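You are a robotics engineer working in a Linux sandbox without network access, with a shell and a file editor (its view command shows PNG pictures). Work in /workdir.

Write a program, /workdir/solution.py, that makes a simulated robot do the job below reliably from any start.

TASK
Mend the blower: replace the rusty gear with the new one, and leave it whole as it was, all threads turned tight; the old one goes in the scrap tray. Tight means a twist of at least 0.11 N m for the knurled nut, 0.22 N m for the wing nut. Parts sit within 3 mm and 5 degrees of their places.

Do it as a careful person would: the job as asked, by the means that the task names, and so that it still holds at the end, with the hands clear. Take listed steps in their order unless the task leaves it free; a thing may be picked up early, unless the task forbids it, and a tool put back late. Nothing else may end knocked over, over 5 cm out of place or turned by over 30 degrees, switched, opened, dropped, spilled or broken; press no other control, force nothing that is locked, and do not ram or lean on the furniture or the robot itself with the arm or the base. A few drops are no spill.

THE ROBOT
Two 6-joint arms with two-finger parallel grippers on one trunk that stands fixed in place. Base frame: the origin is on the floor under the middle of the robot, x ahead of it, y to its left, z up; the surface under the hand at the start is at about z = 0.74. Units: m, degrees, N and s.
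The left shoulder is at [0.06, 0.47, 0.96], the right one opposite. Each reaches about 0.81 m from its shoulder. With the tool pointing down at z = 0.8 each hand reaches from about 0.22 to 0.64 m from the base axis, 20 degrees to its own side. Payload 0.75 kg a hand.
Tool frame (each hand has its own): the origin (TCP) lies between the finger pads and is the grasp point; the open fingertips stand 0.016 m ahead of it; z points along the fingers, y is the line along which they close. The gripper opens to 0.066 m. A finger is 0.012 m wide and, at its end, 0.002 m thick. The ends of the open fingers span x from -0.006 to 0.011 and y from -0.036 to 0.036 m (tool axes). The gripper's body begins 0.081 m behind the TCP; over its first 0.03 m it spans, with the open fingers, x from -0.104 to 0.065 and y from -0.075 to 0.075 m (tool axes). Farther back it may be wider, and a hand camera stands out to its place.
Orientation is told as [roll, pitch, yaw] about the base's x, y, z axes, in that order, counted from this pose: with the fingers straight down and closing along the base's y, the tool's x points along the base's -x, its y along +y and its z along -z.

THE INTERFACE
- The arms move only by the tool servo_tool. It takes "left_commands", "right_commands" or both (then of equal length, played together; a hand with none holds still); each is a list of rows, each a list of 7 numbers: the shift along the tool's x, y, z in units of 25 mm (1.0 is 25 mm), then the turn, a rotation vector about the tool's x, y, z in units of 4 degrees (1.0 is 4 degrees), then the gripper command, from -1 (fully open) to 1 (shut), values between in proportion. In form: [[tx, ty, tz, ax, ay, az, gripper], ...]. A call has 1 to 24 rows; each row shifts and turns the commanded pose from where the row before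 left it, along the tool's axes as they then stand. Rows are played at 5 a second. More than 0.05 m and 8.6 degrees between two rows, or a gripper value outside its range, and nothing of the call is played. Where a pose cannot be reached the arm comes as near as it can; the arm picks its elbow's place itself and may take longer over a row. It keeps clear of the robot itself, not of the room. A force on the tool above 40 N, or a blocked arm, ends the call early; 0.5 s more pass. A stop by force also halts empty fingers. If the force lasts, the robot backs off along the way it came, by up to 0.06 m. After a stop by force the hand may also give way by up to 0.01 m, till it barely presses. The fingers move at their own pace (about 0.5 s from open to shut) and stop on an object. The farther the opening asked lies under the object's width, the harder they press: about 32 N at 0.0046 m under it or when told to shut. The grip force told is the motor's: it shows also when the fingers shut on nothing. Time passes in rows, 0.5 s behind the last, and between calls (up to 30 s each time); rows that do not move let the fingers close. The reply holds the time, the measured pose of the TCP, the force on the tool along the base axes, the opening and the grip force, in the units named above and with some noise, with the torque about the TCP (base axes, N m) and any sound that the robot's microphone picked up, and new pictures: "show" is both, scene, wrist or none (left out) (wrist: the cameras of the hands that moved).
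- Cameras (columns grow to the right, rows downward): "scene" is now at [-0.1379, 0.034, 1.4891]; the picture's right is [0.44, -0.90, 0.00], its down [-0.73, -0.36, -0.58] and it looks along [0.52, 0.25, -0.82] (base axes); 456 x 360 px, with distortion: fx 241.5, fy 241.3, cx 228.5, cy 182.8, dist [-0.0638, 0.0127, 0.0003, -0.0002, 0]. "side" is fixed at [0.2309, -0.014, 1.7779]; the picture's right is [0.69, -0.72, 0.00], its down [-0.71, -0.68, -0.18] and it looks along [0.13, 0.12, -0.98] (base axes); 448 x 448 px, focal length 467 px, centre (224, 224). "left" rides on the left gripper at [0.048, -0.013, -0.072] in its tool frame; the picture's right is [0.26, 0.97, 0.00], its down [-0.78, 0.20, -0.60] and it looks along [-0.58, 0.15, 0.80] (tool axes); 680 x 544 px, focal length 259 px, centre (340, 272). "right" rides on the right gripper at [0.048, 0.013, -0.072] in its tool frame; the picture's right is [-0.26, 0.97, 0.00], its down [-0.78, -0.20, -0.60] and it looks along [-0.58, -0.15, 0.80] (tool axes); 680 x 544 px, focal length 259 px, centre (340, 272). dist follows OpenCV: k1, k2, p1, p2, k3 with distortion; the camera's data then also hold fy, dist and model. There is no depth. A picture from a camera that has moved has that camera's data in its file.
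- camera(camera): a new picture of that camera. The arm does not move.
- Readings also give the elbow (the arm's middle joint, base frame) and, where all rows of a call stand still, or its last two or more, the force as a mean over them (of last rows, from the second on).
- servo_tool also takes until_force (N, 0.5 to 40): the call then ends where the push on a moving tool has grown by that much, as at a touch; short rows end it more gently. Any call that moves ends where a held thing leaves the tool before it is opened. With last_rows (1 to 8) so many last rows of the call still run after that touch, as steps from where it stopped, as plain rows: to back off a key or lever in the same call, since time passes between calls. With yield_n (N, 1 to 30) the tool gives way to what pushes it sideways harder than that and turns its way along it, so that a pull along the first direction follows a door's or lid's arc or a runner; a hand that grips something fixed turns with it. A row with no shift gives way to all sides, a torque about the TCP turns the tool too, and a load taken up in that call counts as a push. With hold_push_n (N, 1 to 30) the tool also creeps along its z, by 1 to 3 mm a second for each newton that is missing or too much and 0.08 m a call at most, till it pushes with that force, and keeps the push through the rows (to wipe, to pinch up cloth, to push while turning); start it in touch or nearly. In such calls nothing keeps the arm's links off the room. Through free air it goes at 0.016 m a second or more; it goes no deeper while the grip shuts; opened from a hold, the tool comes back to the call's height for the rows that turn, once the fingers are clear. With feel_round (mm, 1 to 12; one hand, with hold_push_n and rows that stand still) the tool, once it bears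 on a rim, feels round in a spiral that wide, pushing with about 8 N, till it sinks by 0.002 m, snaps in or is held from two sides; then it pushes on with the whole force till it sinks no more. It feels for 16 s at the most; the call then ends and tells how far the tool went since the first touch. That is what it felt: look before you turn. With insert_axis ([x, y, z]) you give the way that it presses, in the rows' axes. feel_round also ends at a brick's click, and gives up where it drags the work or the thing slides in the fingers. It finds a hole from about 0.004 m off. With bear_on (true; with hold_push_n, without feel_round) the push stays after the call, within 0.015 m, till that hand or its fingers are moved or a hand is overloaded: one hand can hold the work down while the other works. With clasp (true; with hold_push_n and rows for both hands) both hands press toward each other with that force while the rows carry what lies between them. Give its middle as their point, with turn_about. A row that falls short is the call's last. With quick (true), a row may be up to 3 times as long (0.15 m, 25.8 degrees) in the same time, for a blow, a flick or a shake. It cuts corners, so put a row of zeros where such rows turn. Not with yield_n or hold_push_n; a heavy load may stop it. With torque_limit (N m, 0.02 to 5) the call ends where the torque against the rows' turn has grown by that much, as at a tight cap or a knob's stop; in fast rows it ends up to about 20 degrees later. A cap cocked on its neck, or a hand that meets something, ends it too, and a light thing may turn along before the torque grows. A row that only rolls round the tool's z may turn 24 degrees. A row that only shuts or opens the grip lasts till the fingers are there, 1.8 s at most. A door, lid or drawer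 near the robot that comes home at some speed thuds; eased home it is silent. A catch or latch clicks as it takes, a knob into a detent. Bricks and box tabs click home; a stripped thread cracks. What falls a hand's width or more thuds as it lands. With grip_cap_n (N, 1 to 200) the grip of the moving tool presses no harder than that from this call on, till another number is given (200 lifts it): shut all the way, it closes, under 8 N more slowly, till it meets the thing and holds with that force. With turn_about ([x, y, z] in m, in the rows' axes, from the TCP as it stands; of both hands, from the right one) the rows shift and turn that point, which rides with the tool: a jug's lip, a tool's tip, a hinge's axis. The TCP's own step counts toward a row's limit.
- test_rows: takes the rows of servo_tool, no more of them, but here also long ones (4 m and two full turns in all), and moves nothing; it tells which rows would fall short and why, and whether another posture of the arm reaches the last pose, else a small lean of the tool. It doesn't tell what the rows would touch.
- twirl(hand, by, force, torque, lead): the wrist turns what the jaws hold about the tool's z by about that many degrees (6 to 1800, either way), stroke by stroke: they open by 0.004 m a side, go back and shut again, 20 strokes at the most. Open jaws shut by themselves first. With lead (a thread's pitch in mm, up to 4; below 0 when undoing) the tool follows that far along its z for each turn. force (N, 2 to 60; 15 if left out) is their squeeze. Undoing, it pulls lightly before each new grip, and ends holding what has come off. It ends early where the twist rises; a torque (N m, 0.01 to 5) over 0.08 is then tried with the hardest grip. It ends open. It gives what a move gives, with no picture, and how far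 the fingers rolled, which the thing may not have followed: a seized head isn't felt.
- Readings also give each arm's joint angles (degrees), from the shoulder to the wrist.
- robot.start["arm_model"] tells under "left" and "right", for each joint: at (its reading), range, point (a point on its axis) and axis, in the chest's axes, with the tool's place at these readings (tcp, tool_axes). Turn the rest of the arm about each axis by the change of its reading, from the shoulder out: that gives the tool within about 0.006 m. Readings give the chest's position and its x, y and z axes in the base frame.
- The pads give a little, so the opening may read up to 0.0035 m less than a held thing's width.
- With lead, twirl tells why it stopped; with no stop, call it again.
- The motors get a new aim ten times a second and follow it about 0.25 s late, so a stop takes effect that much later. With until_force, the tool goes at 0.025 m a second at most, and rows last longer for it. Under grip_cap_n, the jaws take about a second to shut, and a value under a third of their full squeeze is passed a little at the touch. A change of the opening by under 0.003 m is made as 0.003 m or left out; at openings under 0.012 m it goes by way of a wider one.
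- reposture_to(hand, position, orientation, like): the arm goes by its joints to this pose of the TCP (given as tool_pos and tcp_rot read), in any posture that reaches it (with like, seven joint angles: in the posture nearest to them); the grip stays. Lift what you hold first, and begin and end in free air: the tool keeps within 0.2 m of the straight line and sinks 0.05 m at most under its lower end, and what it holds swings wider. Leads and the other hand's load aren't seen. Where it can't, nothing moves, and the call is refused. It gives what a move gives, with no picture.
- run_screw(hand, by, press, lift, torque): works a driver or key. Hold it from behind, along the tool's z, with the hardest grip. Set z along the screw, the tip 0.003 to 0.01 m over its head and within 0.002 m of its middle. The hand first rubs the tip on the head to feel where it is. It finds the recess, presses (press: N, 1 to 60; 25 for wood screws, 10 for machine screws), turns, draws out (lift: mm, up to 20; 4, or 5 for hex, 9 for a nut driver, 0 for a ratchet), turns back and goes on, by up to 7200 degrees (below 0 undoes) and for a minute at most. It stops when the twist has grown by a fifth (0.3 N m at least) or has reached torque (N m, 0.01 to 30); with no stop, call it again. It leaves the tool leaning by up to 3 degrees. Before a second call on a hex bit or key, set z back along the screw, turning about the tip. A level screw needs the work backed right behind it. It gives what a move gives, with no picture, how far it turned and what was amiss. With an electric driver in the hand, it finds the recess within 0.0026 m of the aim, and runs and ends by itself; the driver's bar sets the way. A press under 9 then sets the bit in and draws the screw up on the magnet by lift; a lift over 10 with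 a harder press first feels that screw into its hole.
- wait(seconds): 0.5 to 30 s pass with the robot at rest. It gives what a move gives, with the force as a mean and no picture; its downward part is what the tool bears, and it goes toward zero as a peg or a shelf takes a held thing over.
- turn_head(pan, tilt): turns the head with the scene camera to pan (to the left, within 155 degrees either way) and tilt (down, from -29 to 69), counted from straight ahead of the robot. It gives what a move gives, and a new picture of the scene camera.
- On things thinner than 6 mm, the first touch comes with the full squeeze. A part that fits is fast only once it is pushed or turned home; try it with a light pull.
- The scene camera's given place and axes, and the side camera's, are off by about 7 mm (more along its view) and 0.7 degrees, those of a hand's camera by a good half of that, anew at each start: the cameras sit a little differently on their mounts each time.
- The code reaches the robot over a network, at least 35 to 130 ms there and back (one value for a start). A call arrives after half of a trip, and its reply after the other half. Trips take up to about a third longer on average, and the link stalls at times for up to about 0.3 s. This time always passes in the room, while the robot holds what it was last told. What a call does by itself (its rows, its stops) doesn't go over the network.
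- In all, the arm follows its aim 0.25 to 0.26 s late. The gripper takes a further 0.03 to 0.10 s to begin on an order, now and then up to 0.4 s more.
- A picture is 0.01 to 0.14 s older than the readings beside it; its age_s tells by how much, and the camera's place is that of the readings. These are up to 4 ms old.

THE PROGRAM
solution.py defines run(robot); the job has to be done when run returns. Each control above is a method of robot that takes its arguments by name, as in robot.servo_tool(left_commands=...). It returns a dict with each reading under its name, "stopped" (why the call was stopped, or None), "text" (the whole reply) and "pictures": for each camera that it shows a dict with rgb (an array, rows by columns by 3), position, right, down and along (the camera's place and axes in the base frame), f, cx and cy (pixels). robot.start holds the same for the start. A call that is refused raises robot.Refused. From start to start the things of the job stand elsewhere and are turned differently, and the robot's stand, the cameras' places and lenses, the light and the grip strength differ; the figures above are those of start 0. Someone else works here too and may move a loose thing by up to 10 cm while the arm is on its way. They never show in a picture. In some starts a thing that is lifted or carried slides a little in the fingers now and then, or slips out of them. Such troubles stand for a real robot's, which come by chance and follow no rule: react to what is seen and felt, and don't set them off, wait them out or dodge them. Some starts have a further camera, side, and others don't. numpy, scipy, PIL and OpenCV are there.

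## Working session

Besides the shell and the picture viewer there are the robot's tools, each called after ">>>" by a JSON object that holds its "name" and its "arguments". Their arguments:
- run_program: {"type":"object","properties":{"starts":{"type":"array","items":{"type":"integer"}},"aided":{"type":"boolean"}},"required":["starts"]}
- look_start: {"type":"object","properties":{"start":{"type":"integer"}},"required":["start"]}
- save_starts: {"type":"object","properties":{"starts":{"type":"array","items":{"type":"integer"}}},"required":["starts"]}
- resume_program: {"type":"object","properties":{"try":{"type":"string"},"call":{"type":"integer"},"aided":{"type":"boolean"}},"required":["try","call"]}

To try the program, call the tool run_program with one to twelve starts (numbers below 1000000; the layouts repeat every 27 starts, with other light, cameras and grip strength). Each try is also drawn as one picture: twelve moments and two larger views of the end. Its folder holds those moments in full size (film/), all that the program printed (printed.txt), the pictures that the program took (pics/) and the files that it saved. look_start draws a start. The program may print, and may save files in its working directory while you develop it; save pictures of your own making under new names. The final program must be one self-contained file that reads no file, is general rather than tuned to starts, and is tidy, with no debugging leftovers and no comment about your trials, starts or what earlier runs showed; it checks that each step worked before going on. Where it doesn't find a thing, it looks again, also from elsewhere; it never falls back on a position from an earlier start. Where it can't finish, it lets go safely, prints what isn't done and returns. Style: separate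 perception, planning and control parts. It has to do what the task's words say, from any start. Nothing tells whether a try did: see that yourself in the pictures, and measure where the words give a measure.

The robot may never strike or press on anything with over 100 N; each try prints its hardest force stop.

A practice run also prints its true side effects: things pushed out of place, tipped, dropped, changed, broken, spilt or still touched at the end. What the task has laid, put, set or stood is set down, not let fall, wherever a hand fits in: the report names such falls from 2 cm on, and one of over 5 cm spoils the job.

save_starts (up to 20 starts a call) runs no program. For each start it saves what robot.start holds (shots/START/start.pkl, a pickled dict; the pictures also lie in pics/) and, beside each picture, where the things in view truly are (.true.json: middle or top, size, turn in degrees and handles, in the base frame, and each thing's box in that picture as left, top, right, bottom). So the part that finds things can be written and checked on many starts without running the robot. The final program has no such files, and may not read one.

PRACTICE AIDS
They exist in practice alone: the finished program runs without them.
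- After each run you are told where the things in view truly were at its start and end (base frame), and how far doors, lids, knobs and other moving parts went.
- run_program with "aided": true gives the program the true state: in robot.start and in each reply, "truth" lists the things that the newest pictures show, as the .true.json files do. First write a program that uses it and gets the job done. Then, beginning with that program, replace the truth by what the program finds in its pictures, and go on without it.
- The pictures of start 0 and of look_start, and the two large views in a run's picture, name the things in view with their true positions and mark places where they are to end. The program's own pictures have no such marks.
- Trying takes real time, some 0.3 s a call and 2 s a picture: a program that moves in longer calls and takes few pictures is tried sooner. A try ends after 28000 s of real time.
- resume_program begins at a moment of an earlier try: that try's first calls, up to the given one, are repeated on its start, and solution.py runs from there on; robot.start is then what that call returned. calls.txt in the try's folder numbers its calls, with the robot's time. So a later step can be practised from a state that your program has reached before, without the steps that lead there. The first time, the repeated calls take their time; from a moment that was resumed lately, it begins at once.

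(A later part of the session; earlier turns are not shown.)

```bash
cd /workdir; cat src/35_world.py src/50_control.py; cat dev/x0.py
```

```text
class Part:
    """A part: it rests at a place in the housing's frame, or an arm holds it at a pose in the tool's frame."""

    def __init__(self, name, shape, seat, period):
        self.name, self.shape, self.seat, self.period = name, shape, seat, period
        self.place, self.holder, self.in_hand = seat, None, None


class View:
    """A hand camera's picture, with the poses (in the camera's frame) at which things should appear."""

    def __init__(self, arm, picture, parts):
        self.arm, self.picture, self.parts = arm, picture, parts
        self.joints, self.opening = arm.joints, arm.opening

    @property
    def tool(self):
        return inverse(self.arm.calibration.mount)

    @property
    def housing(self):
        return self.arm.calibration.housing_in_camera(self.joints, self.arm.calibration.state)

    def frame_of(self, part):
        return self.tool @ part.in_hand if part.holder else self.housing @ part.place

    def resting(self, but=None):
        return [(part.shape, part.place) for part in self.parts
                if part is not but and not part.holder and part.place is not None]

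    def carried(self, but=None):
        fingers = [(FINGER_SCREENS[side], self.tool @ pose((0, side * self.opening / 2, 0))) for side in (-1, 1)]
        return fingers + [(part.shape, self.frame_of(part)) for part in self.parts
                          if part is not but and part.holder is self.arm]

    def around(self, part):
        housing = self.housing
        return [(shape, housing @ place) for shape, place in [(HOUSING, np.eye(4))] + self.resting(part)] \
            + self.carried(part)

    def sight_fingers(self):
        """Learns how the camera sits on the gripper."""
        told = inverse(self.arm.calibration.told_mount)
        _, guess = best_match(self.picture, [(finger_outline(self.opening, 0.35), np.eye(4))], [], [told],
                              lattice((12, 12, 14), 1), 70)
        fit = fit_shape(self.picture, finger_outline(self.opening), guess, spread(4, 0.3),
                        [(BACKDROP, np.eye(4))], centre=told)
        if fit.support > 0.85:
            self.arm.calibration.saw_fingers(fit)
        return fit.support > 0.85

    def sight_housing(self):
        """Learns where the camera is from the housing's edges. False if they were not found."""
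        calibration = self.arm.calibration
        expected, covariance = calibration.expect_housing(self.joints)
        guess, spans = expected, (4, 2.5, 2)
        if np.trace(covariance[:3, :3]) > 8 ** 2:
            bodies = [(HOUSING, np.eye(4))] + self.resting()
            _, guess = best_match(self.picture, bodies, self.carried(),
                                  [expected @ upright(0, 0, 0, yaw) for yaw in range(-16, 17, 4)],
                                  lattice((60, 60, 24), 3) @ expected[:3, :3].T)
        if np.trace(covariance[:3, :3]) > 2 ** 2:
            spans = (8, 6, 4, 3, 2.5, 2)
        fit = fit_shape(self.picture, HOUSING, guess, np.linalg.inv(4 * covariance), self.carried(),
                        self.resting(), spans, expected)
        self.last = (fit, expected)
        if fit.support > 0.6:
            calibration.saw_housing(self.joints, fit)
        return fit.support > 0.6


def find_housing(picture, parts):
    """A rough pose of the assembled blower, from the head camera."""
    camera = inverse(picture.told)
    bodies = [(HOUSING, np.eye(4))] + [(part.shape, part.place) for part in parts if part.place is not None]
    score, frame = best_match(picture, bodies, [], [camera @ upright(420, 0, TABLE_TOP, yaw) for yaw in range(0, 360, 12)],
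                              lattice((250, 500, 0), 8) @ camera[:3, :3].T)
    return picture.told @ frame if score > 0.3 else None


def backdrop():
    shape = Shape()
    shape.prism(rectangle(-600, 600, -600, 600), 200, 210, 'hole', edges=False)
    return shape


BACKDROP = backdrop()


# ======================================================================================
# Control
# ======================================================================================

class Trouble(Exception):
    """A step did not work."""


class Arm:
    """One arm. Poses given to it are true poses of the tool; it makes up for offsets and joint friction."""

    def __init__(self, robot, side):
        self.robot, self.side, self.chain = robot, side, Chain(robot.start, side)
        self.calibration, self.gap = None, FULL_OPENING
        self.senses = np.zeros(6)
        self.read(robot.start)
        self.aim = self.joints

    def read(self, reply):
        def reading(name):
            return np.asarray(reply[f'{self.side}_{name}'], float)

        rotation = Rotation.from_euler('xyz', reading('tcp_rot'), degrees=True).as_matrix() @ TOOL_DOWN
        self.told = pose(reading('tool_pos') * 1000, rotation)
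        self.joints = self.chain.solve(self.told, reading('joint angles')[Chain.JOINTS])
        self.force, self.torque = reading('wrist_force'), reading('wrist_torque')
        self.opening, self.squeeze = 1000 * float(reading('opening')), float(reading('finger_force'))
        self.reply = reply
        frame, slopes = self.chain.motion(self.joints)
        wrist = apply(frame, self.chain.wrist)
        self.moments = (np.degrees(slopes[:3]).T + np.cross(slopes[3:].T, wrist - frame[:3, 3]))[:3] @ self.force / 1000
        self.reach = norm((wrist - self.chain.shoulder)[:2]) / 1000

    @property
    def push(self):
        """The downward push of the tool in newtons, beyond the friction of a sinking shoulder."""
        return -(self.moments[1] + 0.6) / self.reach - 1.5

    def feel_aim(self):
        """Draws the remembered aim toward the one that the motors' torques tell of."""
        felt = np.array([0, 0.12 - 2.32 * self.reach, 0.08 - 1.02 * self.reach]) - (0.24, 0.53, 0.27) * self.moments
        drift = 0.15 * np.clip(felt - (self.aim - self.joints)[:3], -1.5, 1.5)
        self.aim = self.aim + np.r_[drift, 0, -drift[1] - drift[2], drift[0]]

    @property
    def tool(self):
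        return self.calibration.tool(self.joints)

    def joints_for(self, tool):
        seed = self.joints.copy()
        seed[5] += self.chain.roll_sign * yaw_of(inverse(self.tool) @ tool)
        joints = self.calibration.joints_for(tool, seed)
        joints[5] = wrap(joints[5])
        return joints

    def leads(self, joints, senses):
        """How far the aim of each joint has to lead it for it to turn in these senses (-1 to 1)."""
        reach = norm((apply(self.chain.forward(joints), self.chain.wrist) - self.chain.shoulder)[:2]) / 1000
        forward = np.array([0.14, 0.35 - 1.3 * reach, 0.1, 0.1, 0.3, 0.15])
        backward = np.array([-0.15, -0.45 - 4.0 * reach, -0.75, -0.1, -0.2, -0.2])
        return (forward + backward) / 2 + senses * (forward - backward) / 2

    def rest_at(self, position, yaw=0.0):
        """Goes to a pose in free air by a call that also makes the commanded pose known."""
        self.read(self.robot.reposture_to(hand=self.side, position=list(np.asarray(position) / 1000),
                                          orientation=[0.0, 0.0, yaw]))
        self.aim = self.chain.solve(pose(position, turn((0, 0, yaw)) @ TOOL_DOWN), self.joints)

    def play(self, aims, **options):
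        """Plays one row for each aim (six joint angles). False if the robot stopped short."""
        for first in range(0, len(aims), 24):
            rows, last = [], self.chain.forward(self.aim)
            for aim in aims[first:first + 24]:
                following = self.chain.forward(aim)
                step, last = inverse(last) @ following, following
                rows.append([*(step[:3, 3] / 25), *(turn_vector(step) / 4), 1 - 2 * self.gap / FULL_OPENING])
            self.read(self.robot.servo_tool(**{f'{self.side}_commands': np.array(rows).tolist()}, **options))
            if self.reply['stopped'] or 'out of reach' in self.reply['text']:
                self.aim = self.joints
                return False
            self.aim = aims[first:first + 24][-1]
        self.feel_aim()
        return True

    def ramp(self, aim, shift=30.0, angle=7.5, least=1):
        """Aims that lead from the present one to this, with the tool on a straight line."""
        start, end = self.chain.forward(self.aim), self.chain.forward(aim)
        change = aim - self.aim
        swing = math.hypot(abs(change[5] - change[0]), norm(turn_vector(start.T[:3, :3] @ end[:3, :3])[:2]))
        count = max(least, math.ceil(max(norm(end[:3, 3] - start[:3, 3]) / shift, swing / angle)))
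        aims = []
        for share in np.arange(1, count) / count:
            guess = self.aim + share * change
            position = start[:3, 3] + share * (end[:3, 3] - start[:3, 3])
            aims.append(self.chain.solve(pose(position, self.chain.forward(guess)[:3, :3]), guess))
        return aims + [aim]

    def step(self, target, **options):
        """One short move toward the target. Sideways errors are taken up by the stiff joints alone."""
        frame, slopes = self.chain.motion(self.joints)
        error = difference(self.chain.forward(self.joints_for(target)), frame)
        outward = unit(np.r_[(frame[:3, 3] - self.chain.shoulder)[:2], 0])
        error[:3] -= 0.3 * (error[:3] @ outward) * outward
        wanted = np.zeros(6)
        wanted[2] = np.linalg.solve(slopes, error * (0, 0, 1, 0, 0, 0))[2] * np.clip((self.joints[2] - 40) / 15, 0, 1)
        wanted[[0, 1, 4]] = np.linalg.solve(slopes[:3, [0, 1, 4]], error[:3] - slopes[:3, 2] * wanted[2])
        wanted[5] = (error[5] - slopes[5] @ wanted) / slopes[5, 5]
        lead = self.aim - self.joints
        turning = np.abs(wanted) > (0.03, 0.12, 0.25, np.inf, np.inf, 0.3)
        senses = np.where(turning, np.sign(wanted), self.senses)
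        edge = self.leads(self.joints, senses * (0.6, 0.75, 0.7, 0, 0, 1))
        jumps = turning & ((senses != self.senses) | (np.arange(6) == 0)) & (senses * (edge - lead) > 0)
        if jumps[1]:
            lead[4] = self.leads(self.joints, -0.7 * senses[1])[4]
        lead[jumps], self.senses = edge[jumps], senses
        wanted[5] *= turning[5]
        return self.play((self.ramp(self.joints + lead) if jumps[1] else []) + self.ramp_from(self.joints + lead, wanted), **options)

    def ramp_from(self, aim, change):
        count = math.ceil(max(norm(self.chain.motion(aim)[1][:3] @ change) / 8, abs(change[5]) / 6, 1e-6))
        return [aim + change * share / count for share in range(1, count + 1)]

    def miss(self, target):
        return difference(target, self.tool)

    def travel(self, target, shift=30.0):
        goal = self.joints_for(target)
        self.senses = np.where(np.abs(goal - self.joints) > 1, np.sign(goal - self.joints), 0)
        if not self.play(self.ramp(goal + self.leads(goal, self.senses), shift)):
            raise Trouble(f'the {self.side} arm was stopped on its way')

    def grip(self, gap):
        self.gap = float(np.clip(gap, 0, FULL_OPENING))
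        self.play([self.aim] * 2)

import pickle, time, os
np.set_printoptions(precision=2, suppress=True, linewidth=200)
LOG = []
def make_parts():
    return dict(
        knurl=Part('knurled nut', knurled_nut_shape(), upright(POST_X, 0, 131), 0),
        crank=Part('crank', crank_shape(), upright(POST_X, 0, 117, -90), 360),
        wing0=Part('wing nut', wing_nut_shape(), upright(STUD_XS[0], 0, 94), 180),
        wing1=Part('wing nut', wing_nut_shape(), upright(STUD_XS[1], 0, 94), 180),
        bridge=Part('gear bridge', bridge_shape(), upright(-8, 0, 86), 360),
        wheel=Part('crank wheel', wheel_shape(), upright(POST_X, 0, 62), 90),
        old=Part('rusty gear', gear_shape('rust'), upright(GEAR_X, 0, 52), 0))

class X:
    def __init__(s, robot, state=None):
        s.robot = robot; s.P = make_parts()
        if state:
            d = pickle.load(open(state, 'rb'))
            st = robot.start
            class R: pass
            r = R(); r.start = dict(st); r.start['arm_model'] = d['arm_model']; r.start['chest position'] = d['chest']
            s.A = A = Arm(r, 'left'); A.robot = robot; s.arm_model = d['arm_model']; s.chest = d['chest']
            A.calibration = Calibration(A.chain, d['mount'], d['housing'])
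            A.calibration.state, A.calibration.covariance = d['state'], d['cov']
            A.aim, A.gap, A.senses = d['aim'], d['gap'], d.get('senses', np.zeros(6))
            for k, (place, held, ih) in d['parts'].items():
                s.P[k].place, s.P[k].holder, s.P[k].in_hand = place, A if held else None, ih
            return
        s.arm_model = robot.start['arm_model']; s.chest = robot.start['chest position']
        H = find_housing(Picture(robot.start['pictures']['scene']), s.P.values())
        R = Arm(robot, 'right'); R.rest_at((300, -450, 1080))
        s.A = A = Arm(robot, 'left')
        A.calibration = Calibration(A.chain, inverse(A.told) @ Picture(robot.start['pictures']['left']).told, H)
        A.rest_at((350, 400, 1080))
        s.look(False).sight_fingers()
        for dx, dy, z, yaw in ((-20, 20, 300, -30), (-40, 60, 240, 20), (-20, 0, 220, -70), (0, 40, 210, -30)):
            H = A.calibration.housing
            A.travel(pose(H[:3, 3] + (dx, dy, z), turn((0, 0, yaw)) @ TOOL_DOWN)); s.look()
    def save(s, name):
        A = s.A; c = A.calibration
        pickle.dump(dict(arm_model=s.arm_model, chest=s.chest, mount=c.told_mount, housing=c.first_housing, state=c.state, cov=c.covariance, aim=A.aim, gap=A.gap, senses=A.senses,
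                         parts={k: (p.place, bool(p.holder), p.in_hand) for k, p in s.P.items()}), open(name + '.state', 'wb'))
        print('SAVED', name, 't', A.reply['time_s'])
        pickle.dump(LOG, open('log.pkl', 'wb'))
    def look(s, sight=True, tag=''):
        A = s.A; r = s.robot.camera(camera='left'); s.truth = r.get('truth')
        v = View(A, Picture(r['pictures']['left']), list(s.P.values()))
        if sight:
            v.sight_housing(); f, e = v.last
            print('  view', len(LOG), tag, 'sup %.2f len %d' % (f.support, f.length), difference(f.pose, e))
        LOG.append(dict(tag=tag, pic=r['pictures']['left'], housing=v.housing, tool=v.tool, opening=A.opening, joints=A.joints, truth=s.truth,
                        parts={k: (p.place, bool(p.holder), p.in_hand) for k, p in s.P.items()}))
        return v
    def tr(s, name):
        t = s.truth if isinstance(s.truth, list) else (s.truth or {}).get('things', [])
        return [(x.get('centre'), x.get('yaw'), x.get('tilt'), x.get('foot_top_z')) for x in t if x['name'] == name]
    def T(s, x, y, z, yaw):
        """tool pose: position in the housing frame, yaw in the world."""
        H = s.A.calibration.housing
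        return s.A.chain.leaned(pose(apply(H, (x, y, z)), turn((0, 0, yaw)) @ TOOL_DOWN), 590)
    def where(s):
        A = s.A; t = inverse(A.calibration.housing) @ A.tool
        return 'tool %s yaw %.1f roll %.1f op %.1f sq %.1f F %s Tq %s' % (t[:3, 3], yaw_of(A.tool @ pose(rotation=TOOL_DOWN)), A.joints[5], A.opening, A.squeeze, A.force.round(1), A.torque)
    def glide(s, T, step=4):
        A = s.A; a = A.tool; n = max(1, int(norm(T[:3, 3] - a[:3, 3]) / step + .5))
        for k in range(1, n + 1):
            t = T.copy(); t[2, 3] = a[2, 3] + (T[2, 3] - a[2, 3]) * k / n
            A.step(t)
    def roll(s, to, rate=24, **kw):
        A = s.A; n = max(1, math.ceil(abs(to - A.aim[5]) / rate)); a0 = A.aim.copy()
        return A.play([a0 + np.r_[0, 0, 0, 0, 0, (to - a0[5]) * k / n] for k in range(1, n + 1)], **kw)
    def extra(s):
        return [l for l in s.A.reply['text'].split('\n') if not l.startswith(('left_', 'right_', 'chest', 'head', 'time'))]
    def W(s, x, y, z, yaw):
        return s.A.chain.leaned(pose((x, y, z), turn((0, 0, yaw)) @ TOOL_DOWN), 590)
    def take(s, k):
        A = s.A; p = s.P[k]; p.holder = A; p.in_hand = inverse(A.tool) @ A.calibration.housing @ p.place
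    def drop(s, k, gap=66):
        A = s.A; p = s.P[k]; p.holder = None; p.place = inverse(A.calibration.housing) @ A.tool @ p.in_hand; A.grip(gap)
    def up(s, dz):
        s.A.travel(s.A.chain.leaned(nudged(s.A.tool, np.r_[0, 0, dz, 0, 0, 0]), 591), 8)
    def lower(s, T, step=3, show=False):
        A = s.A; a = A.tool; n = max(1, int((a[2, 3] - T[2, 3]) / step + .5))
        for k in range(1, n + 1):
            t = T.copy(); t[2, 3] = a[2, 3] + (T[2, 3] - a[2, 3]) * k / n
            A.step(t)
            if show: print('   low', x_fmt(A.miss(t)[:3]), s.where())
            if A.force[2] > 11: return True
        return False
    def park(s, k, x, y, yaw, foot=0.0, gap=66):
        A = s.A; p = s.P[k]; h = A.tool[2, 3] - (A.tool @ p.in_hand)[2, 3] + foot
        A.travel(s.W(x, y, A.tool[2, 3], yaw)); T = s.W(x, y, TABLE_TOP + h + 15, yaw); A.travel(T, 15); s.look(False, 'held ' + k)
        s.lower(s.W(x, y, TABLE_TOP + h - 8, yaw)); print('parked', k, 'z err %.1f' % (A.tool[2, 3] - TABLE_TOP - h), A.force)
        s.drop(k, gap); s.up(40); A.grip(66); s.look(False, 'parked ' + k); print(s.tr(p.name))
        A.travel(s.W(x + 10, y, A.tool[2, 3] - 10, yaw + 70)); s.look(False, 'parked ' + k)
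        A.travel(s.W(x, y, 980, yaw))
    def down(s, T, small=2.5):
        A = s.A
        for k in range(12):
            h = A.tool[2, 3] - T[2, 3]
            if h < 0.9: break
            A.step(nudged(T, np.r_[0, 0, max(0, min(0.45 * h, h - small)), 0, 0, 0]))
            if A.force[2] > 11: break
        return k
def x_fmt(v): return np.round(v, 1)
```

```bash
cd /workdir; cat tools/geofit.py tools/parts_fit.py tools/crop.py tools/show.py tools/ld.py tools/mk.sh; cat /tmp/g.py; cat dev/x3.py dev/x4.py dev/x5.py; ls runs shots | head -80
```

```text
import numpy as np
def geofit(ns,build,G,free,views,spans=(4,3,2,2,1.5,1.5),sig=3.0,verbose=True,bias=False):
    """views: dict(pic,pose,others,prior(optional 6x6),centre(optional))"""
    ap=ns['apply'];G=dict(G);G0=dict(G);n=len(free)
    for span in spans:
        S=build(G);D=[]
        for k in free:
            g=dict(G);g[k]+=1e-3;D.append(build(g))
        A=np.eye(n+1)/sig**2;b=np.r_[[(G0[k]-G[k])/sig**2 for k in free],0];back=[];allm=[]
        if not bias: A[n,n]=1e9
        for v in views:
            pic,fr=v['pic'],v['pose']
            e=ns['visible_edges'](pic,S,fr,v['others'])
            if len(e.index)<10: continue
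            off,cf=ns['find_edges'](pic,e,e.pixels,span); sc=0.35*span
            w=e.weights*cf/(1+(off/sc)**2)**2/6.0
            Jp=ns['edge_slopes'](pic,e,fr); eye=ns['inverse'](fr)[:3,3]; Jg=np.zeros((len(off),n+1))
            n0=len(S.edges(eye)[0])
            for j,d in enumerate(D):
                P=d.edges(eye)[0]
                if len(P)==n0: Jg[:,j]=((pic.project(ap(fr,P[e.index]))-e.pixels)*e.normals).sum(1)/1e-3
            c=pic.sample(e.pixels[:,None]+e.normals[:,None]*(off[:,None]+np.array([-2,2]))[...,None]).mean(2)
            Jg[:,n]=(c[:,1]-c[:,0])/(c.sum(1)+1)
            pr=v.get('prior',ns['spread'](10,3)); e0=ns['difference'](v['centre'],fr) if 'centre' in v else np.zeros(6)
            Hpp=Jp.T@(Jp*w[:,None])+pr;Hpg=Jp.T@(Jg*w[:,None]);bp=Jp.T@(w*off)+pr@e0
            K=np.linalg.solve(Hpp,np.c_[Hpg,bp])
            A+=Jg.T@(Jg*w[:,None])-Hpg.T@K[:,:-1];b+=Jg.T@(w*off)-Hpg.T@K[:,-1];back.append((v,K))
            v['support']=(e.weights*(cf>0.15)*(abs(off)<0.9)).sum()/e.weights.sum(); allm.append(abs(off)[cf>0.15])
        d=np.linalg.solve(A,b)
        for k,x in zip(free,d): G[k]+=x
        for v,K in back: v['pose']=ns['nudged'](v['pose'],(K[:,-1]-K[:,:-1]@d))
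        if verbose: print('span',span,'median',np.median(np.concatenate(allm)).round(3),'support',np.mean([v['support'] for v,_ in back]).round(3),'bias',d[-1].round(3))
    sd=np.sqrt(np.diag(np.linalg.inv(A)))
    print(', '.join('%s=%.2f(%.2f)'%(k,G[k],s) for k,s in zip(free,sd)))
    return G
import sys,pickle,glob,numpy as np
sys.path.insert(0,'/workdir/tools')
from show import NS,bodies; from geofit import geofit; from draw import overlay; from zoom import sheet
ns=NS(); globals().update({k:v for k,v in ns.items() if not k.startswith('__')})
LL={}
def entry(a):
    r,i=a.split(':')
    if r not in LL: LL[r]=pickle.load(open(glob.glob(f'/workdir/runs/{r}_*')[0]+'/log.pkl','rb'))
    return LL[r][int(i)]
def view(a,key,prior,pose_=None,drop=()):
    e=entry(a); B,F=bodies(ns,e); fr=B[key][1] if pose_ is None else pose_(e,B)
    return dict(name=a,e=e,pic=Picture(e['pic']),pose=fr,centre=fr,others=[b for j,b in B.items() if j!=key and j not in drop]+F,prior=spread(*prior,fr))
def show(V,S,out='/workdir/out/a.png',sc=480,cols=4):
    ims=[]
    for v in V:
        P=v['pic'].project(apply(v['pose'],S.corners)); c=(np.clip(P.min(0),0,680)+np.clip(P.max(0),0,680))/2; r=(np.clip(P.max(0),0,680)-np.clip(P.min(0),0,680)).max()/2+10
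        box=(int(max(c[0]-r,0)),int(max(c[1]-r,0)),int(min(c[0]+r,680)),int(min(c[1]+r,544)))
        ims.append(overlay(ns,v['pic'],[(S,v['pose'],v['others'])],box,sc))
    sheet(ims,cols,out)
def seek(v,S,yaws=(0,),reach=(16,16,4),step=1.0,fit=True):
    R=v['pose'][:3,:3]
    sc,fr=best_match(v['pic'],[(S,np.eye(4))],v['others'],[v['pose']@upright(0,0,0,y) for y in yaws],lattice(reach,step)@R.T)
    v['pose']=v['centre']=fr; return sc
def phase(v,S,period):
    F=[fit_shape(v['pic'],S,v['pose']@upright(0,0,0,period*k/4),v['prior'],v['others'],spans=(4,3,2,2)) for k in range(4)]
    f=max(F,key=lambda f:f.length); v['pose']=f.pose; v['centre']=pose(v['centre'][:3,3],v['centre'][:3,:3]@turn((0,0,yaw_of(inverse(v['centre'])@f.pose)))); return [round(f.support,2) for f in F]
def report(V):
    for v in V: print(' ',v['name'],'%.2f'%v.get('support',0),'H',np.round(difference(inverse(v['e']['housing'])@v['pose'],np.eye(4)),1),'T',np.round(difference(inverse(v['e']['tool'])@v['pose'],pose(rotation=TOOL_DOWN)),1))
import sys,pickle,glob,numpy as np,cv2
# crop.py run:idx:cx,cy,r ...
L={};ims=[]
for a in sys.argv[1:]:
    run,i,b=a.split(':'); d=glob.glob(f'/workdir/runs/{run}_*')[0]
    if run not in L: L[run]=pickle.load(open(d+'/log.pkl','rb'))
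    x,y,r=map(int,b.split(',')); im=np.pad(L[run][int(i)]['pic']['rgb'][...,:3],((300,300),(300,300),(0,0)))[300+y-r:300+y+r,300+x-r:300+x+r]
    im=cv2.resize(im,(480,480),interpolation=cv2.INTER_CUBIC); im=(255*(im/255.)**0.75).astype(np.uint8); cv2.putText(im,a,(3,14),0,0.5,(255,255,0),1); ims.append(im)
while len(ims)%4: ims.append(ims[0]*0)
cv2.imwrite('/workdir/out/a.png',np.vstack([np.hstack(ims[i:i+4]) for i in range(0,len(ims),4)])[...,::-1])
# show.py run out [idx...] : overlays of the current model on logged views
import sys,pickle,glob,numpy as np
sys.path.insert(0,'/workdir/tools')
from ld import load_src; from draw import overlay; from zoom import sheet,zoom
def NS(): return load_src(*sorted(glob.glob('/workdir/src/*.py')),'/workdir/dev/x0.py')
def bodies(ns,e):
    P=ns['make_parts'](); B={'housing':(ns['HOUSING'],e['housing'])}
    for k,(place,held,ih) in e['parts'].items():
        if held: B[k]=(P[k].shape,e['tool']@ih)
        elif place is not None: B[k]=(P[k].shape,e['housing']@place)
    F=[(ns['FINGER_SCREENS'][s],e['tool']@ns['pose']((0,s*e['opening']/2,0))) for s in(-1,1)]
    return B,F
def draw(ns,e,only=None,sc=640,box=None,raw=False):
    pic=ns['Picture'](e['pic']); B,F=bodies(ns,e)
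    it=[(s,f,[b for j,b in B.items() if j!=k]+F) for k,(s,f) in B.items() if not only or k in only]
    if raw:
        if box is None:
            P=np.vstack([pic.project(ns['apply'](f,s.corners)) for s,f,o in it]); l,t=np.maximum(P.min(0)-15,0).astype(int); r,b=np.minimum(P.max(0)+15,[680,544]).astype(int); box=(l,t,r,b)
        it=[]
    return overlay(ns,pic,it,box,sc)
if __name__=='__main__':
    ns=NS(); L=pickle.load(open(sys.argv[1]+'/log.pkl','rb')); a=sys.argv[2:]
    only=[x for x in a if not x.lstrip('-').isdigit() and '=' not in x and x!='raw']; kw=dict(x.split('=') for x in a if '=' in x)
    box=tuple(int(v) for v in kw['box'].split(',')) if 'box' in kw else None
    ims=[draw(ns,L[int(i)],only,int(kw.get('sc',640)),box,'raw' in a) for i in a if i.lstrip('-').isdigit()]
    sheet(ims,int(kw.get('cols',2)),'/workdir/out/a.png')
import sys,glob,pickle,numpy as np
sys.path[:0]=['/workdir/dev','/workdir/tools']
def load_src(*files):
    ns={}
    for f in files: exec(compile(open(f).read(),f,'exec'),ns)
    return ns
#!/bin/bash
cd /workdir; cat src/*.py "$@" > solution.py; python -c "import ast;ast.parse(open('solution.py').read())"; wc -l solution.py
exec(open('/workdir/tools/parts_fit.py').read())
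def bridge(G):
    s=Shape(); s.prism(rectangle(G['a'],G['b'],-G['w'],G['w']),0,G['h'],'green')
    s.hole(G['R'],G['h'],(-32,0))
    for x in (8.5,47.5): s.hole(G['r'],G['h'],(x,0))
    for x in (-78,78): s.hole(G['rs'],G['h'],(x,0))
    return s
G=dict(a=-92,b=92,w=19,h=8,R=12.6,r=4.5,rs=4.5); S=bridge(G)
V=[view('030:%d'%i,'bridge',((.5,.5,.2),(.2,.2,.4))) for i in (11,13,14,16)]+[view('031:%d'%i,'bridge',(2,2)) for i in (2,3)]+[view('031:%d'%i,'bridge',((5,5,3),(.5,.5,5))) for i in (4,5)]
for v in V[-2:]: seek(v,S,(-2,0,2),(8,8,4))
G2=geofit(ns,bridge,G,['a','b','w','R','r','rs'],V,spans=(8,6,4,3,2,2,1.5),verbose=False); report(V); show(V,bridge(G2),'/workdir/out/b.png')
def crank(G):
    s=Shape(); w,q,h=G['w'],G['q'],G['h']
    s.prism(rectangle(-w,w,-w,w),0,h,'iron'); s.prism(rectangle(-q,q,-q,q),h-.1,h+.05,'hole')
    s.prism(rectangle(w,G['L'],-G['aw'],G['aw']),0,G['ah'],'iron')
    s.lathe([(G['r0'],G['ah']),(G['r1'],G['z1']),(G['r2'],G['z2']),(G['r3'],G['z3'])],'handle',(G['x'],0)); return s
G=dict(w=16,q=9,h=12,L=86,aw=8,ah=10,r0=7,r1=11,z1=38,r2=9.5,z2=55,r3=6,z3=58,x=78); S=crank(G)
V=[view('011:%d'%i,'crank',((.5,.5,.5),(1,1,2))) for i in (3,4)]+[view('015:%d'%i,'crank',(3,6)) for i in (5,6)]+[view('015:%d'%i,'crank',((5,5,3),(.5,.5,5))) for i in (7,8)]
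for v in V[2:4]: v['pose']=v['centre']=v['pose']@pose((0,0,0))@pose(rotation=turn((0,6,0)))
for v in V[-2:]:
    v['pose']=v['centre']=v['e']['housing']@upright(*(inverse(v['e']['housing'])@v['pose'])[:2,3],0,yaw_of(inverse(v['e']['housing'])@v['pose']))
for v in V[2:]: print(seek(v,S,(-2,0,2),(8,8,6)))
G2=geofit(ns,crank,G,list(G),V,spans=(8,6,6,4,4,3,2,2,1.5),verbose=False); report(V); show(V,crank(G2),sc=640,cols=3)

np.set_printoptions(precision=2, suppress=True, linewidth=200)
def run(robot):
    A = Arm(robot, 'left'); A.calibration = Calibration(A.chain, np.eye(4), np.eye(4))
    e = np.eye(6); sh = e[1] - e[4]
    def roll(by, rate):
        n = math.ceil(abs(by) / rate); A.play([A.aim + e[5] * by * k / n for k in range(1, n + 1)])
    for rad, mode in ((585, 'none'), (585, 'roll24'), (585, 'roll8'), (585, 'grip'), (450, 'roll24'), (450, 'grip')):
        A.rest_at((400, 450, 950), -90); A.gap = 66
        az = np.radians(10); T = pose((60 + rad * np.cos(az), 470 + rad * np.sin(az), 850), turn((0, 0, -90)) @ TOOL_DOWN)
        g = A.chain.solve(T, A.joints); A.play(A.ramp(g - 6 * sh)); out = []
        for k in range(8):
            A.play(A.ramp(g, 10)); out.append(A.aim - A.joints)
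            if mode == 'grip': A.grip(0)
            if 'roll' in mode: roll(180, 24 if mode == 'roll24' else 8)
            if mode == 'grip': A.grip(32)
            A.play(A.ramp(A.aim - 6 * sh, 10))
            if 'roll' in mode: roll(-180, 24 if mode == 'roll24' else 8)
        out = np.array(out); print(rad, mode); print(' el', out[:, 2], 'pi', out[:, 4]); print(' ro', out[:, 5], 'fo', out[:, 3])
def run(robot):
    x = X(robot, '/workdir/runs/030_start4/j.state'); A = x.A
    hy = yaw_of(A.calibration.housing); A.grip(66)
    def rise(T, h, d=4):
        for k in range(1, 60):
            t = nudged(T, np.r_[0, 0, min(h, A.tool[2, 3] - T[2, 3] + d), 0, 0, 0]); A.step(t)
            print('   up %.1f' % (A.tool[2, 3] - T[2, 3]), A.miss(t)[:2], A.moments, x.extra()[1:])
            if A.tool[2, 3] - T[2, 3] > h - 2: break
    for key, px, z, h, spot, gap in (('bridge', -8, 103, 62, (400, 500, 0), 60), ('wheel', POST_X, 128, 84, (330, 610, -10), 40), ('old', GEAR_X, 88, 46, (510, 410, -30), 40)):
        A.grip(gap); A.travel(x.T(px, 0, 200, hy)); A.travel(x.T(px, 0, z + 35, hy), 8); x.look(tag='over ' + key)
        T = x.T(px, 0, z, hy); x.down(T); print(A.miss(T)); A.grip(0); print(key, x.where()); x.take(key); x.look(tag='held ' + key)
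        rise(T, h); x.look(tag='held ' + key); print(x.tr(x.P[key].name))
        x.up(40); x.park(key, *spot, gap=gap); A.grip(66)
        for yaw, dx in ((-40, -30), (30, 20), (-110, 0), (90, 0)):
            A.travel(x.T(dx, 0, 175 if key == 'bridge' else 165, yaw)); x.look(tag='after ' + key)
        x.save(key)
    for yaw, dx, z in ((-40, 30, 120), (-100, 30, 110), (40, 0, 125)):
        A.travel(x.T(dx, -50, 170, yaw)); A.travel(x.T(dx, -50, z, yaw)); x.look(tag='bare'); A.travel(x.T(dx, -50, 170, yaw))
    A.travel(x.W(505, 270, 950, -30))
    for yaw in (-30, 60, -120):
        A.travel(x.W(505, 270, 810, yaw)); x.look(False, tag='new'); print(x.tr('new gear'))
    A.travel(x.W(505, 270, 950, -30)); x.save('k')
import pickle
def run(robot):
    rng = np.random.default_rng(int(robot.start['left_tool_pos'][0] * 1e4))
    R = Arm(robot, 'right'); R.rest_at((300, -450, 1080))
    A = Arm(robot, 'left'); A.rest_at((350, 400, 1080)); D = []
    A.calibration = Calibration(A.chain, np.eye(4), np.eye(4))
    def rec(tag):
        D.append(dict(tag=tag, aim=A.aim.copy(), q=A.joints.copy(), F=A.force, T=A.torque, raw=np.array(A.reply['left_joint angles'])))
    for k in range(14):
        r = rng.uniform(280, 500); b = rng.uniform(-55, -10); z = rng.uniform(960, 1000)
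        T = pose(A.chain.shoulder * (1, 1, 0) + (r * math.cos(math.radians(b)), r * math.sin(math.radians(b)), z), turn((0, 0, rng.uniform(-90, 30))) @ TOOL_DOWN)
        A.travel(T); rec('travel')
        for j in range(9):
            d = rng.normal(size=6) * (0.3, 1.0, 0.7, 0.3, 0.5, 1.0)
            A.play([A.aim + d] * (1 if j % 2 else 3)); rec('step%d' % (j % 2))
    pickle.dump((D, robot.start['arm_model'], robot.start['chest position']), open('D.pkl', 'wb'))
runs:
003_start5
004_start4
005_start2
005_start4
006_start4
007_start1
007_start2
007_start3
008_start1
008_start2
009_start4
010_start4
011_start4
012_start4
013_start4
014_start4
015_start4
016_start4
017_start4
018_start2
019_start2
020_start2
021_start4
022_start4
023_start4
024_start2
025_start4
026_start4
027_start4
028_start10
028_start4
028_start7
029_start4
030_start4
031_start4

shots:
0
1
10
11
12
13
14
15
16
17
18
19
2
20
21
22
23
24
25
26
3
4
5
6
7
8
9
```

```bash
cd /workdir; python tools/crop.py 030:6:340,272,272 030:7:340,272,272 030:9:340,272,272 030:10:340,272,272 014:1:340,272,272 014:5:340,272,272 014:6:340,272,272 011:3:340,272,272; cat tools/draw.py tools/zoom.py tools/lay.py; ls shots/4 shots/4/pics; cat shots/4/pics/*scene*.true.json | head -c 3000
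```

```text
import numpy as np,cv2
def overlay(ns,pic,items,box=None,sc=3,gamma=0.7,span=2.5):
    H,W=pic.rgb.shape[:2]
    es=[ns['visible_edges'](pic,s,f,o) for s,f,o in items]
    if box is None:
        P=np.vstack([e.pixels for e in es]+[np.zeros((0,2))]); 
        if not len(P): P=np.array([[0,0],[W,H]])
        l,t=np.maximum(P.min(0)-12,0).astype(int); r,b=np.minimum(P.max(0)+12,[W,H]).astype(int)
    else: l,t,r,b=box
    if sc>20: sc=sc/max(r-l,b-t)
    im=cv2.resize(pic.rgb[t:b,l:r],None,fx=sc,fy=sc,interpolation=cv2.INTER_CUBIC)
    im=(255*(np.clip(im,0,255)/255.)**gamma).astype(np.uint8)
    for e in es:
        if len(e.index)==0: continue
        off,cf=ns['find_edges'](pic,e,e.pixels,span)
        for p,o,c in zip(e.pixels,off,cf):
            col=(0,0,255) if c<0.15 else (0,255,0) if abs(o)<0.9 else (255,0,0)
            cv2.circle(im,tuple((((p-[l,t]+.5)*sc-.5)*8).astype(int).tolist()),7,col,-1,cv2.LINE_AA,3)
    return im
import sys,numpy as np,cv2
from PIL import Image
def zoom(rgb,box,sc,gamma=1.0,step=20):
    l,t,r,b=box
    im=cv2.resize(rgb[t:b,l:r],None,fx=sc,fy=sc,interpolation=cv2.INTER_CUBIC)
    im=(255*(im/255.)**gamma).astype(np.uint8)
    if step:
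        for x in range(-(-l//step)*step,r,step):
            c=int((x-l+.5)*sc); cv2.line(im,(c,0),(c,6),(255,255,0),1); cv2.putText(im,str(x),(c+2,16),0,0.35,(255,255,0),1)
            for y in range(-(-t//step)*step,b,step): cv2.circle(im,(c,int((y-t+.5)*sc)),1,(0,255,255),-1)
        for y in range(-(-t//step)*step,b,step):
            c=int((y-t+.5)*sc); cv2.line(im,(0,c),(6,c),(255,255,0),1); cv2.putText(im,str(y),(8,c+4),0,0.35,(255,255,0),1)
    return im
def sheet(ims,cols,path):
    H=max(i.shape[0] for i in ims);W=max(i.shape[1] for i in ims)
    M=np.zeros((H*(-(-len(ims)//cols)),W*cols,3),np.uint8)
    for k,i in enumerate(ims): M[k//cols*H:k//cols*H+i.shape[0],k%cols*W:k%cols*W+i.shape[1]]=i
    Image.fromarray(M).save(path)
def load(p): return np.array(Image.open(p).convert('RGB'))
import json,pickle,numpy as np
def layout(s):
    T={}
    for c in ['scene','left','right','side']:
        try: t=json.load(open(f'/workdir/shots/{s}/pics/000_{c}.true.json'))
        except: continue
        for th in t['things']: T[th['name']]=th
    h=T['blower housing']; yaw=h['yaw']; u=np.array([np.cos(np.radians(yaw)),np.sin(np.radians(yaw))]); o=np.array(h['centre'][:2])*1000-20*u
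    T.setdefault('scrap tray',dict(centre=[0,0],yaw=0)); T.setdefault('new gear',dict(centre=[0,0],yaw=0))
    return o,yaw,u,T
if __name__=='__main__':
  for s in range(27):
    o,yaw,u,T=layout(s); d=pickle.load(open(f'/workdir/shots/{s}/start.pkl','rb'))
    L=np.array(d['arm_model']['left']['point'][1][:2])*1000;R=np.array(d['arm_model']['right']['point'][1][:2])*1000
    f=lambda p:'%3d/%3d'%(np.linalg.norm(p-L),np.linalg.norm(p-R))
    g=np.array(T['new gear']['centre'][:2])*1000; t=np.array(T['scrap tray']['centre'][:2])*1000
    print(s,o.round(),yaw,'far',f(o+70*u),'near',f(o-86*u),'gear',f(o),'new',g,f(g),'tray',t,T['scrap tray']['yaw'],f(t),d['chest position'][2])
shots/4:
pics
start.pkl

shots/4/pics:
000_left.json
000_left.png
000_left.true.json
000_right.json
000_right.png
000_right.true.json
000_scene.json
000_scene.png
000_scene.true.json
000_side.json
000_side.png
000_side.true.json
{"time_s": 0.0, "things": [{"name": "blower housing", "centre": [0.404, 0.052, 0.81], "size": [0.252, 0.212, 0.14], "yaw": -86.0, "tilt": 0, "foot_top_z": [0.74, 0.88], "box": [164, 167, 217, 210]}, {"name": "new gear", "centre": [0.505, 0.27, 0.757], "size": [0.053, 0.053, 0.033], "yaw": -135.0, "tilt": 0, "foot_top_z": [0.74, 0.773], "box": [142, 176, 153, 185]}, {"name": "crank wheel", "centre": [0.399, 0.112, 0.836], "size": [0.059, 0.059, 0.068], "yaw": -86.0, "tilt": 0, "foot_top_z": [0.802, 0.87], "box": [170, 180, 185, 191]}, {"name": "gear bridge", "centre": [0.402, 0.08, 0.83], "size": [0.184, 0.038, 0.008], "yaw": -86.0, "tilt": 0, "foot_top_z": [0.826, 0.834], "box": [162, 172, 205, 189]}, {"name": "crank", "centre": [0.361, 0.11, 0.886], "size": [0.106, 0.032, 0.058], "yaw": -176.0, "tilt": 3, "foot_top_z": [0.855, 0.917], "box": [170, 173, 179, 195]}, {"name": "knurled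 nut", "centre": [0.399, 0.112, 0.879], "size": [0.03, 0.03, 0.017], "yaw": -86.0, "tilt": 0, "foot_top_z": [0.871, 0.888], "box": [169, 171, 177, 178]}, {"name": "wing nut", "centre": [0.396, 0.158, 0.846], "size": [0.044, 0.019, 0.024], "yaw": -86.0, "tilt": 0, "foot_top_z": [0.834, 0.858], "box": [159, 179, 169, 185]}, {"name": "wing nut", "centre": [0.407, 0.003, 0.846], "size": [0.044, 0.019, 0.024], "yaw": -86.0, "tilt": 0, "foot_top_z": [0.834, 0.858], "box": [196, 171, 205, 177]}, {"name": "rusty gear", "centre": [0.402, 0.072, 0.808], "size": [0.053, 0.053, 0.033], "yaw": -86.0, "tilt": 0, "foot_top_z": [0.792, 0.825], "box": [183, 183, 193, 190]}, {"name": "tray", "top": [0.409, -0.175, 0.744], "size": [0.134, 0.094], "yaw": -80.0}, {"name": "scrap tray", "centre": [0.409, -0.175, 0.754], "size": [0.14, 0.1, 0.028], "yaw": -80.0, "tilt": 0, "foot_top_z": [0.74, 0.768], "box": [223, 168, 258, 193]}]}
```

View /workdir/out/a.png

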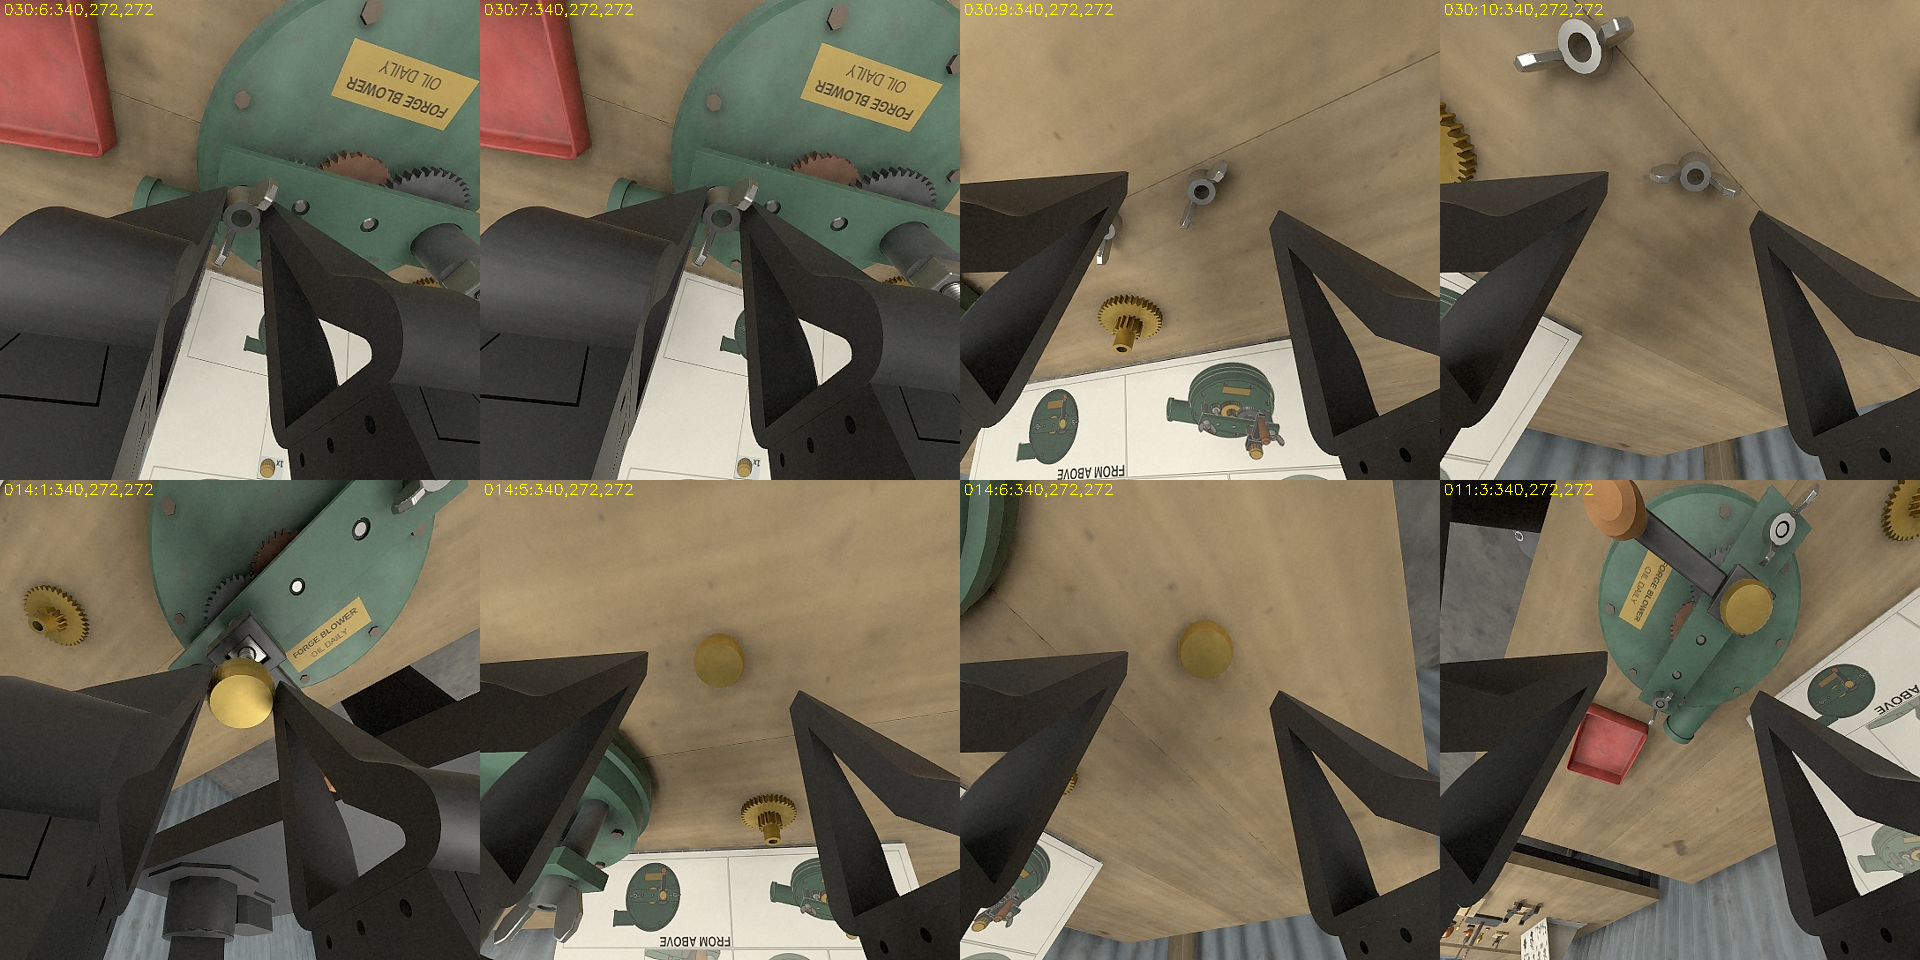

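View /workdir/start0/pics/000_scene.png

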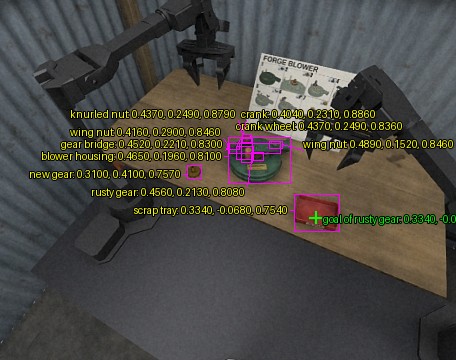

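```bash
cd /workdir; python tools/crop.py 030:6:345,245,70 030:10:225,60,75 030:9:340,215,50 030:10:355,200,60 014:1:340,235,65 014:5:340,205,50 011:3:415,140,60 011:3:455,55,60
```

```text
(no output)
```

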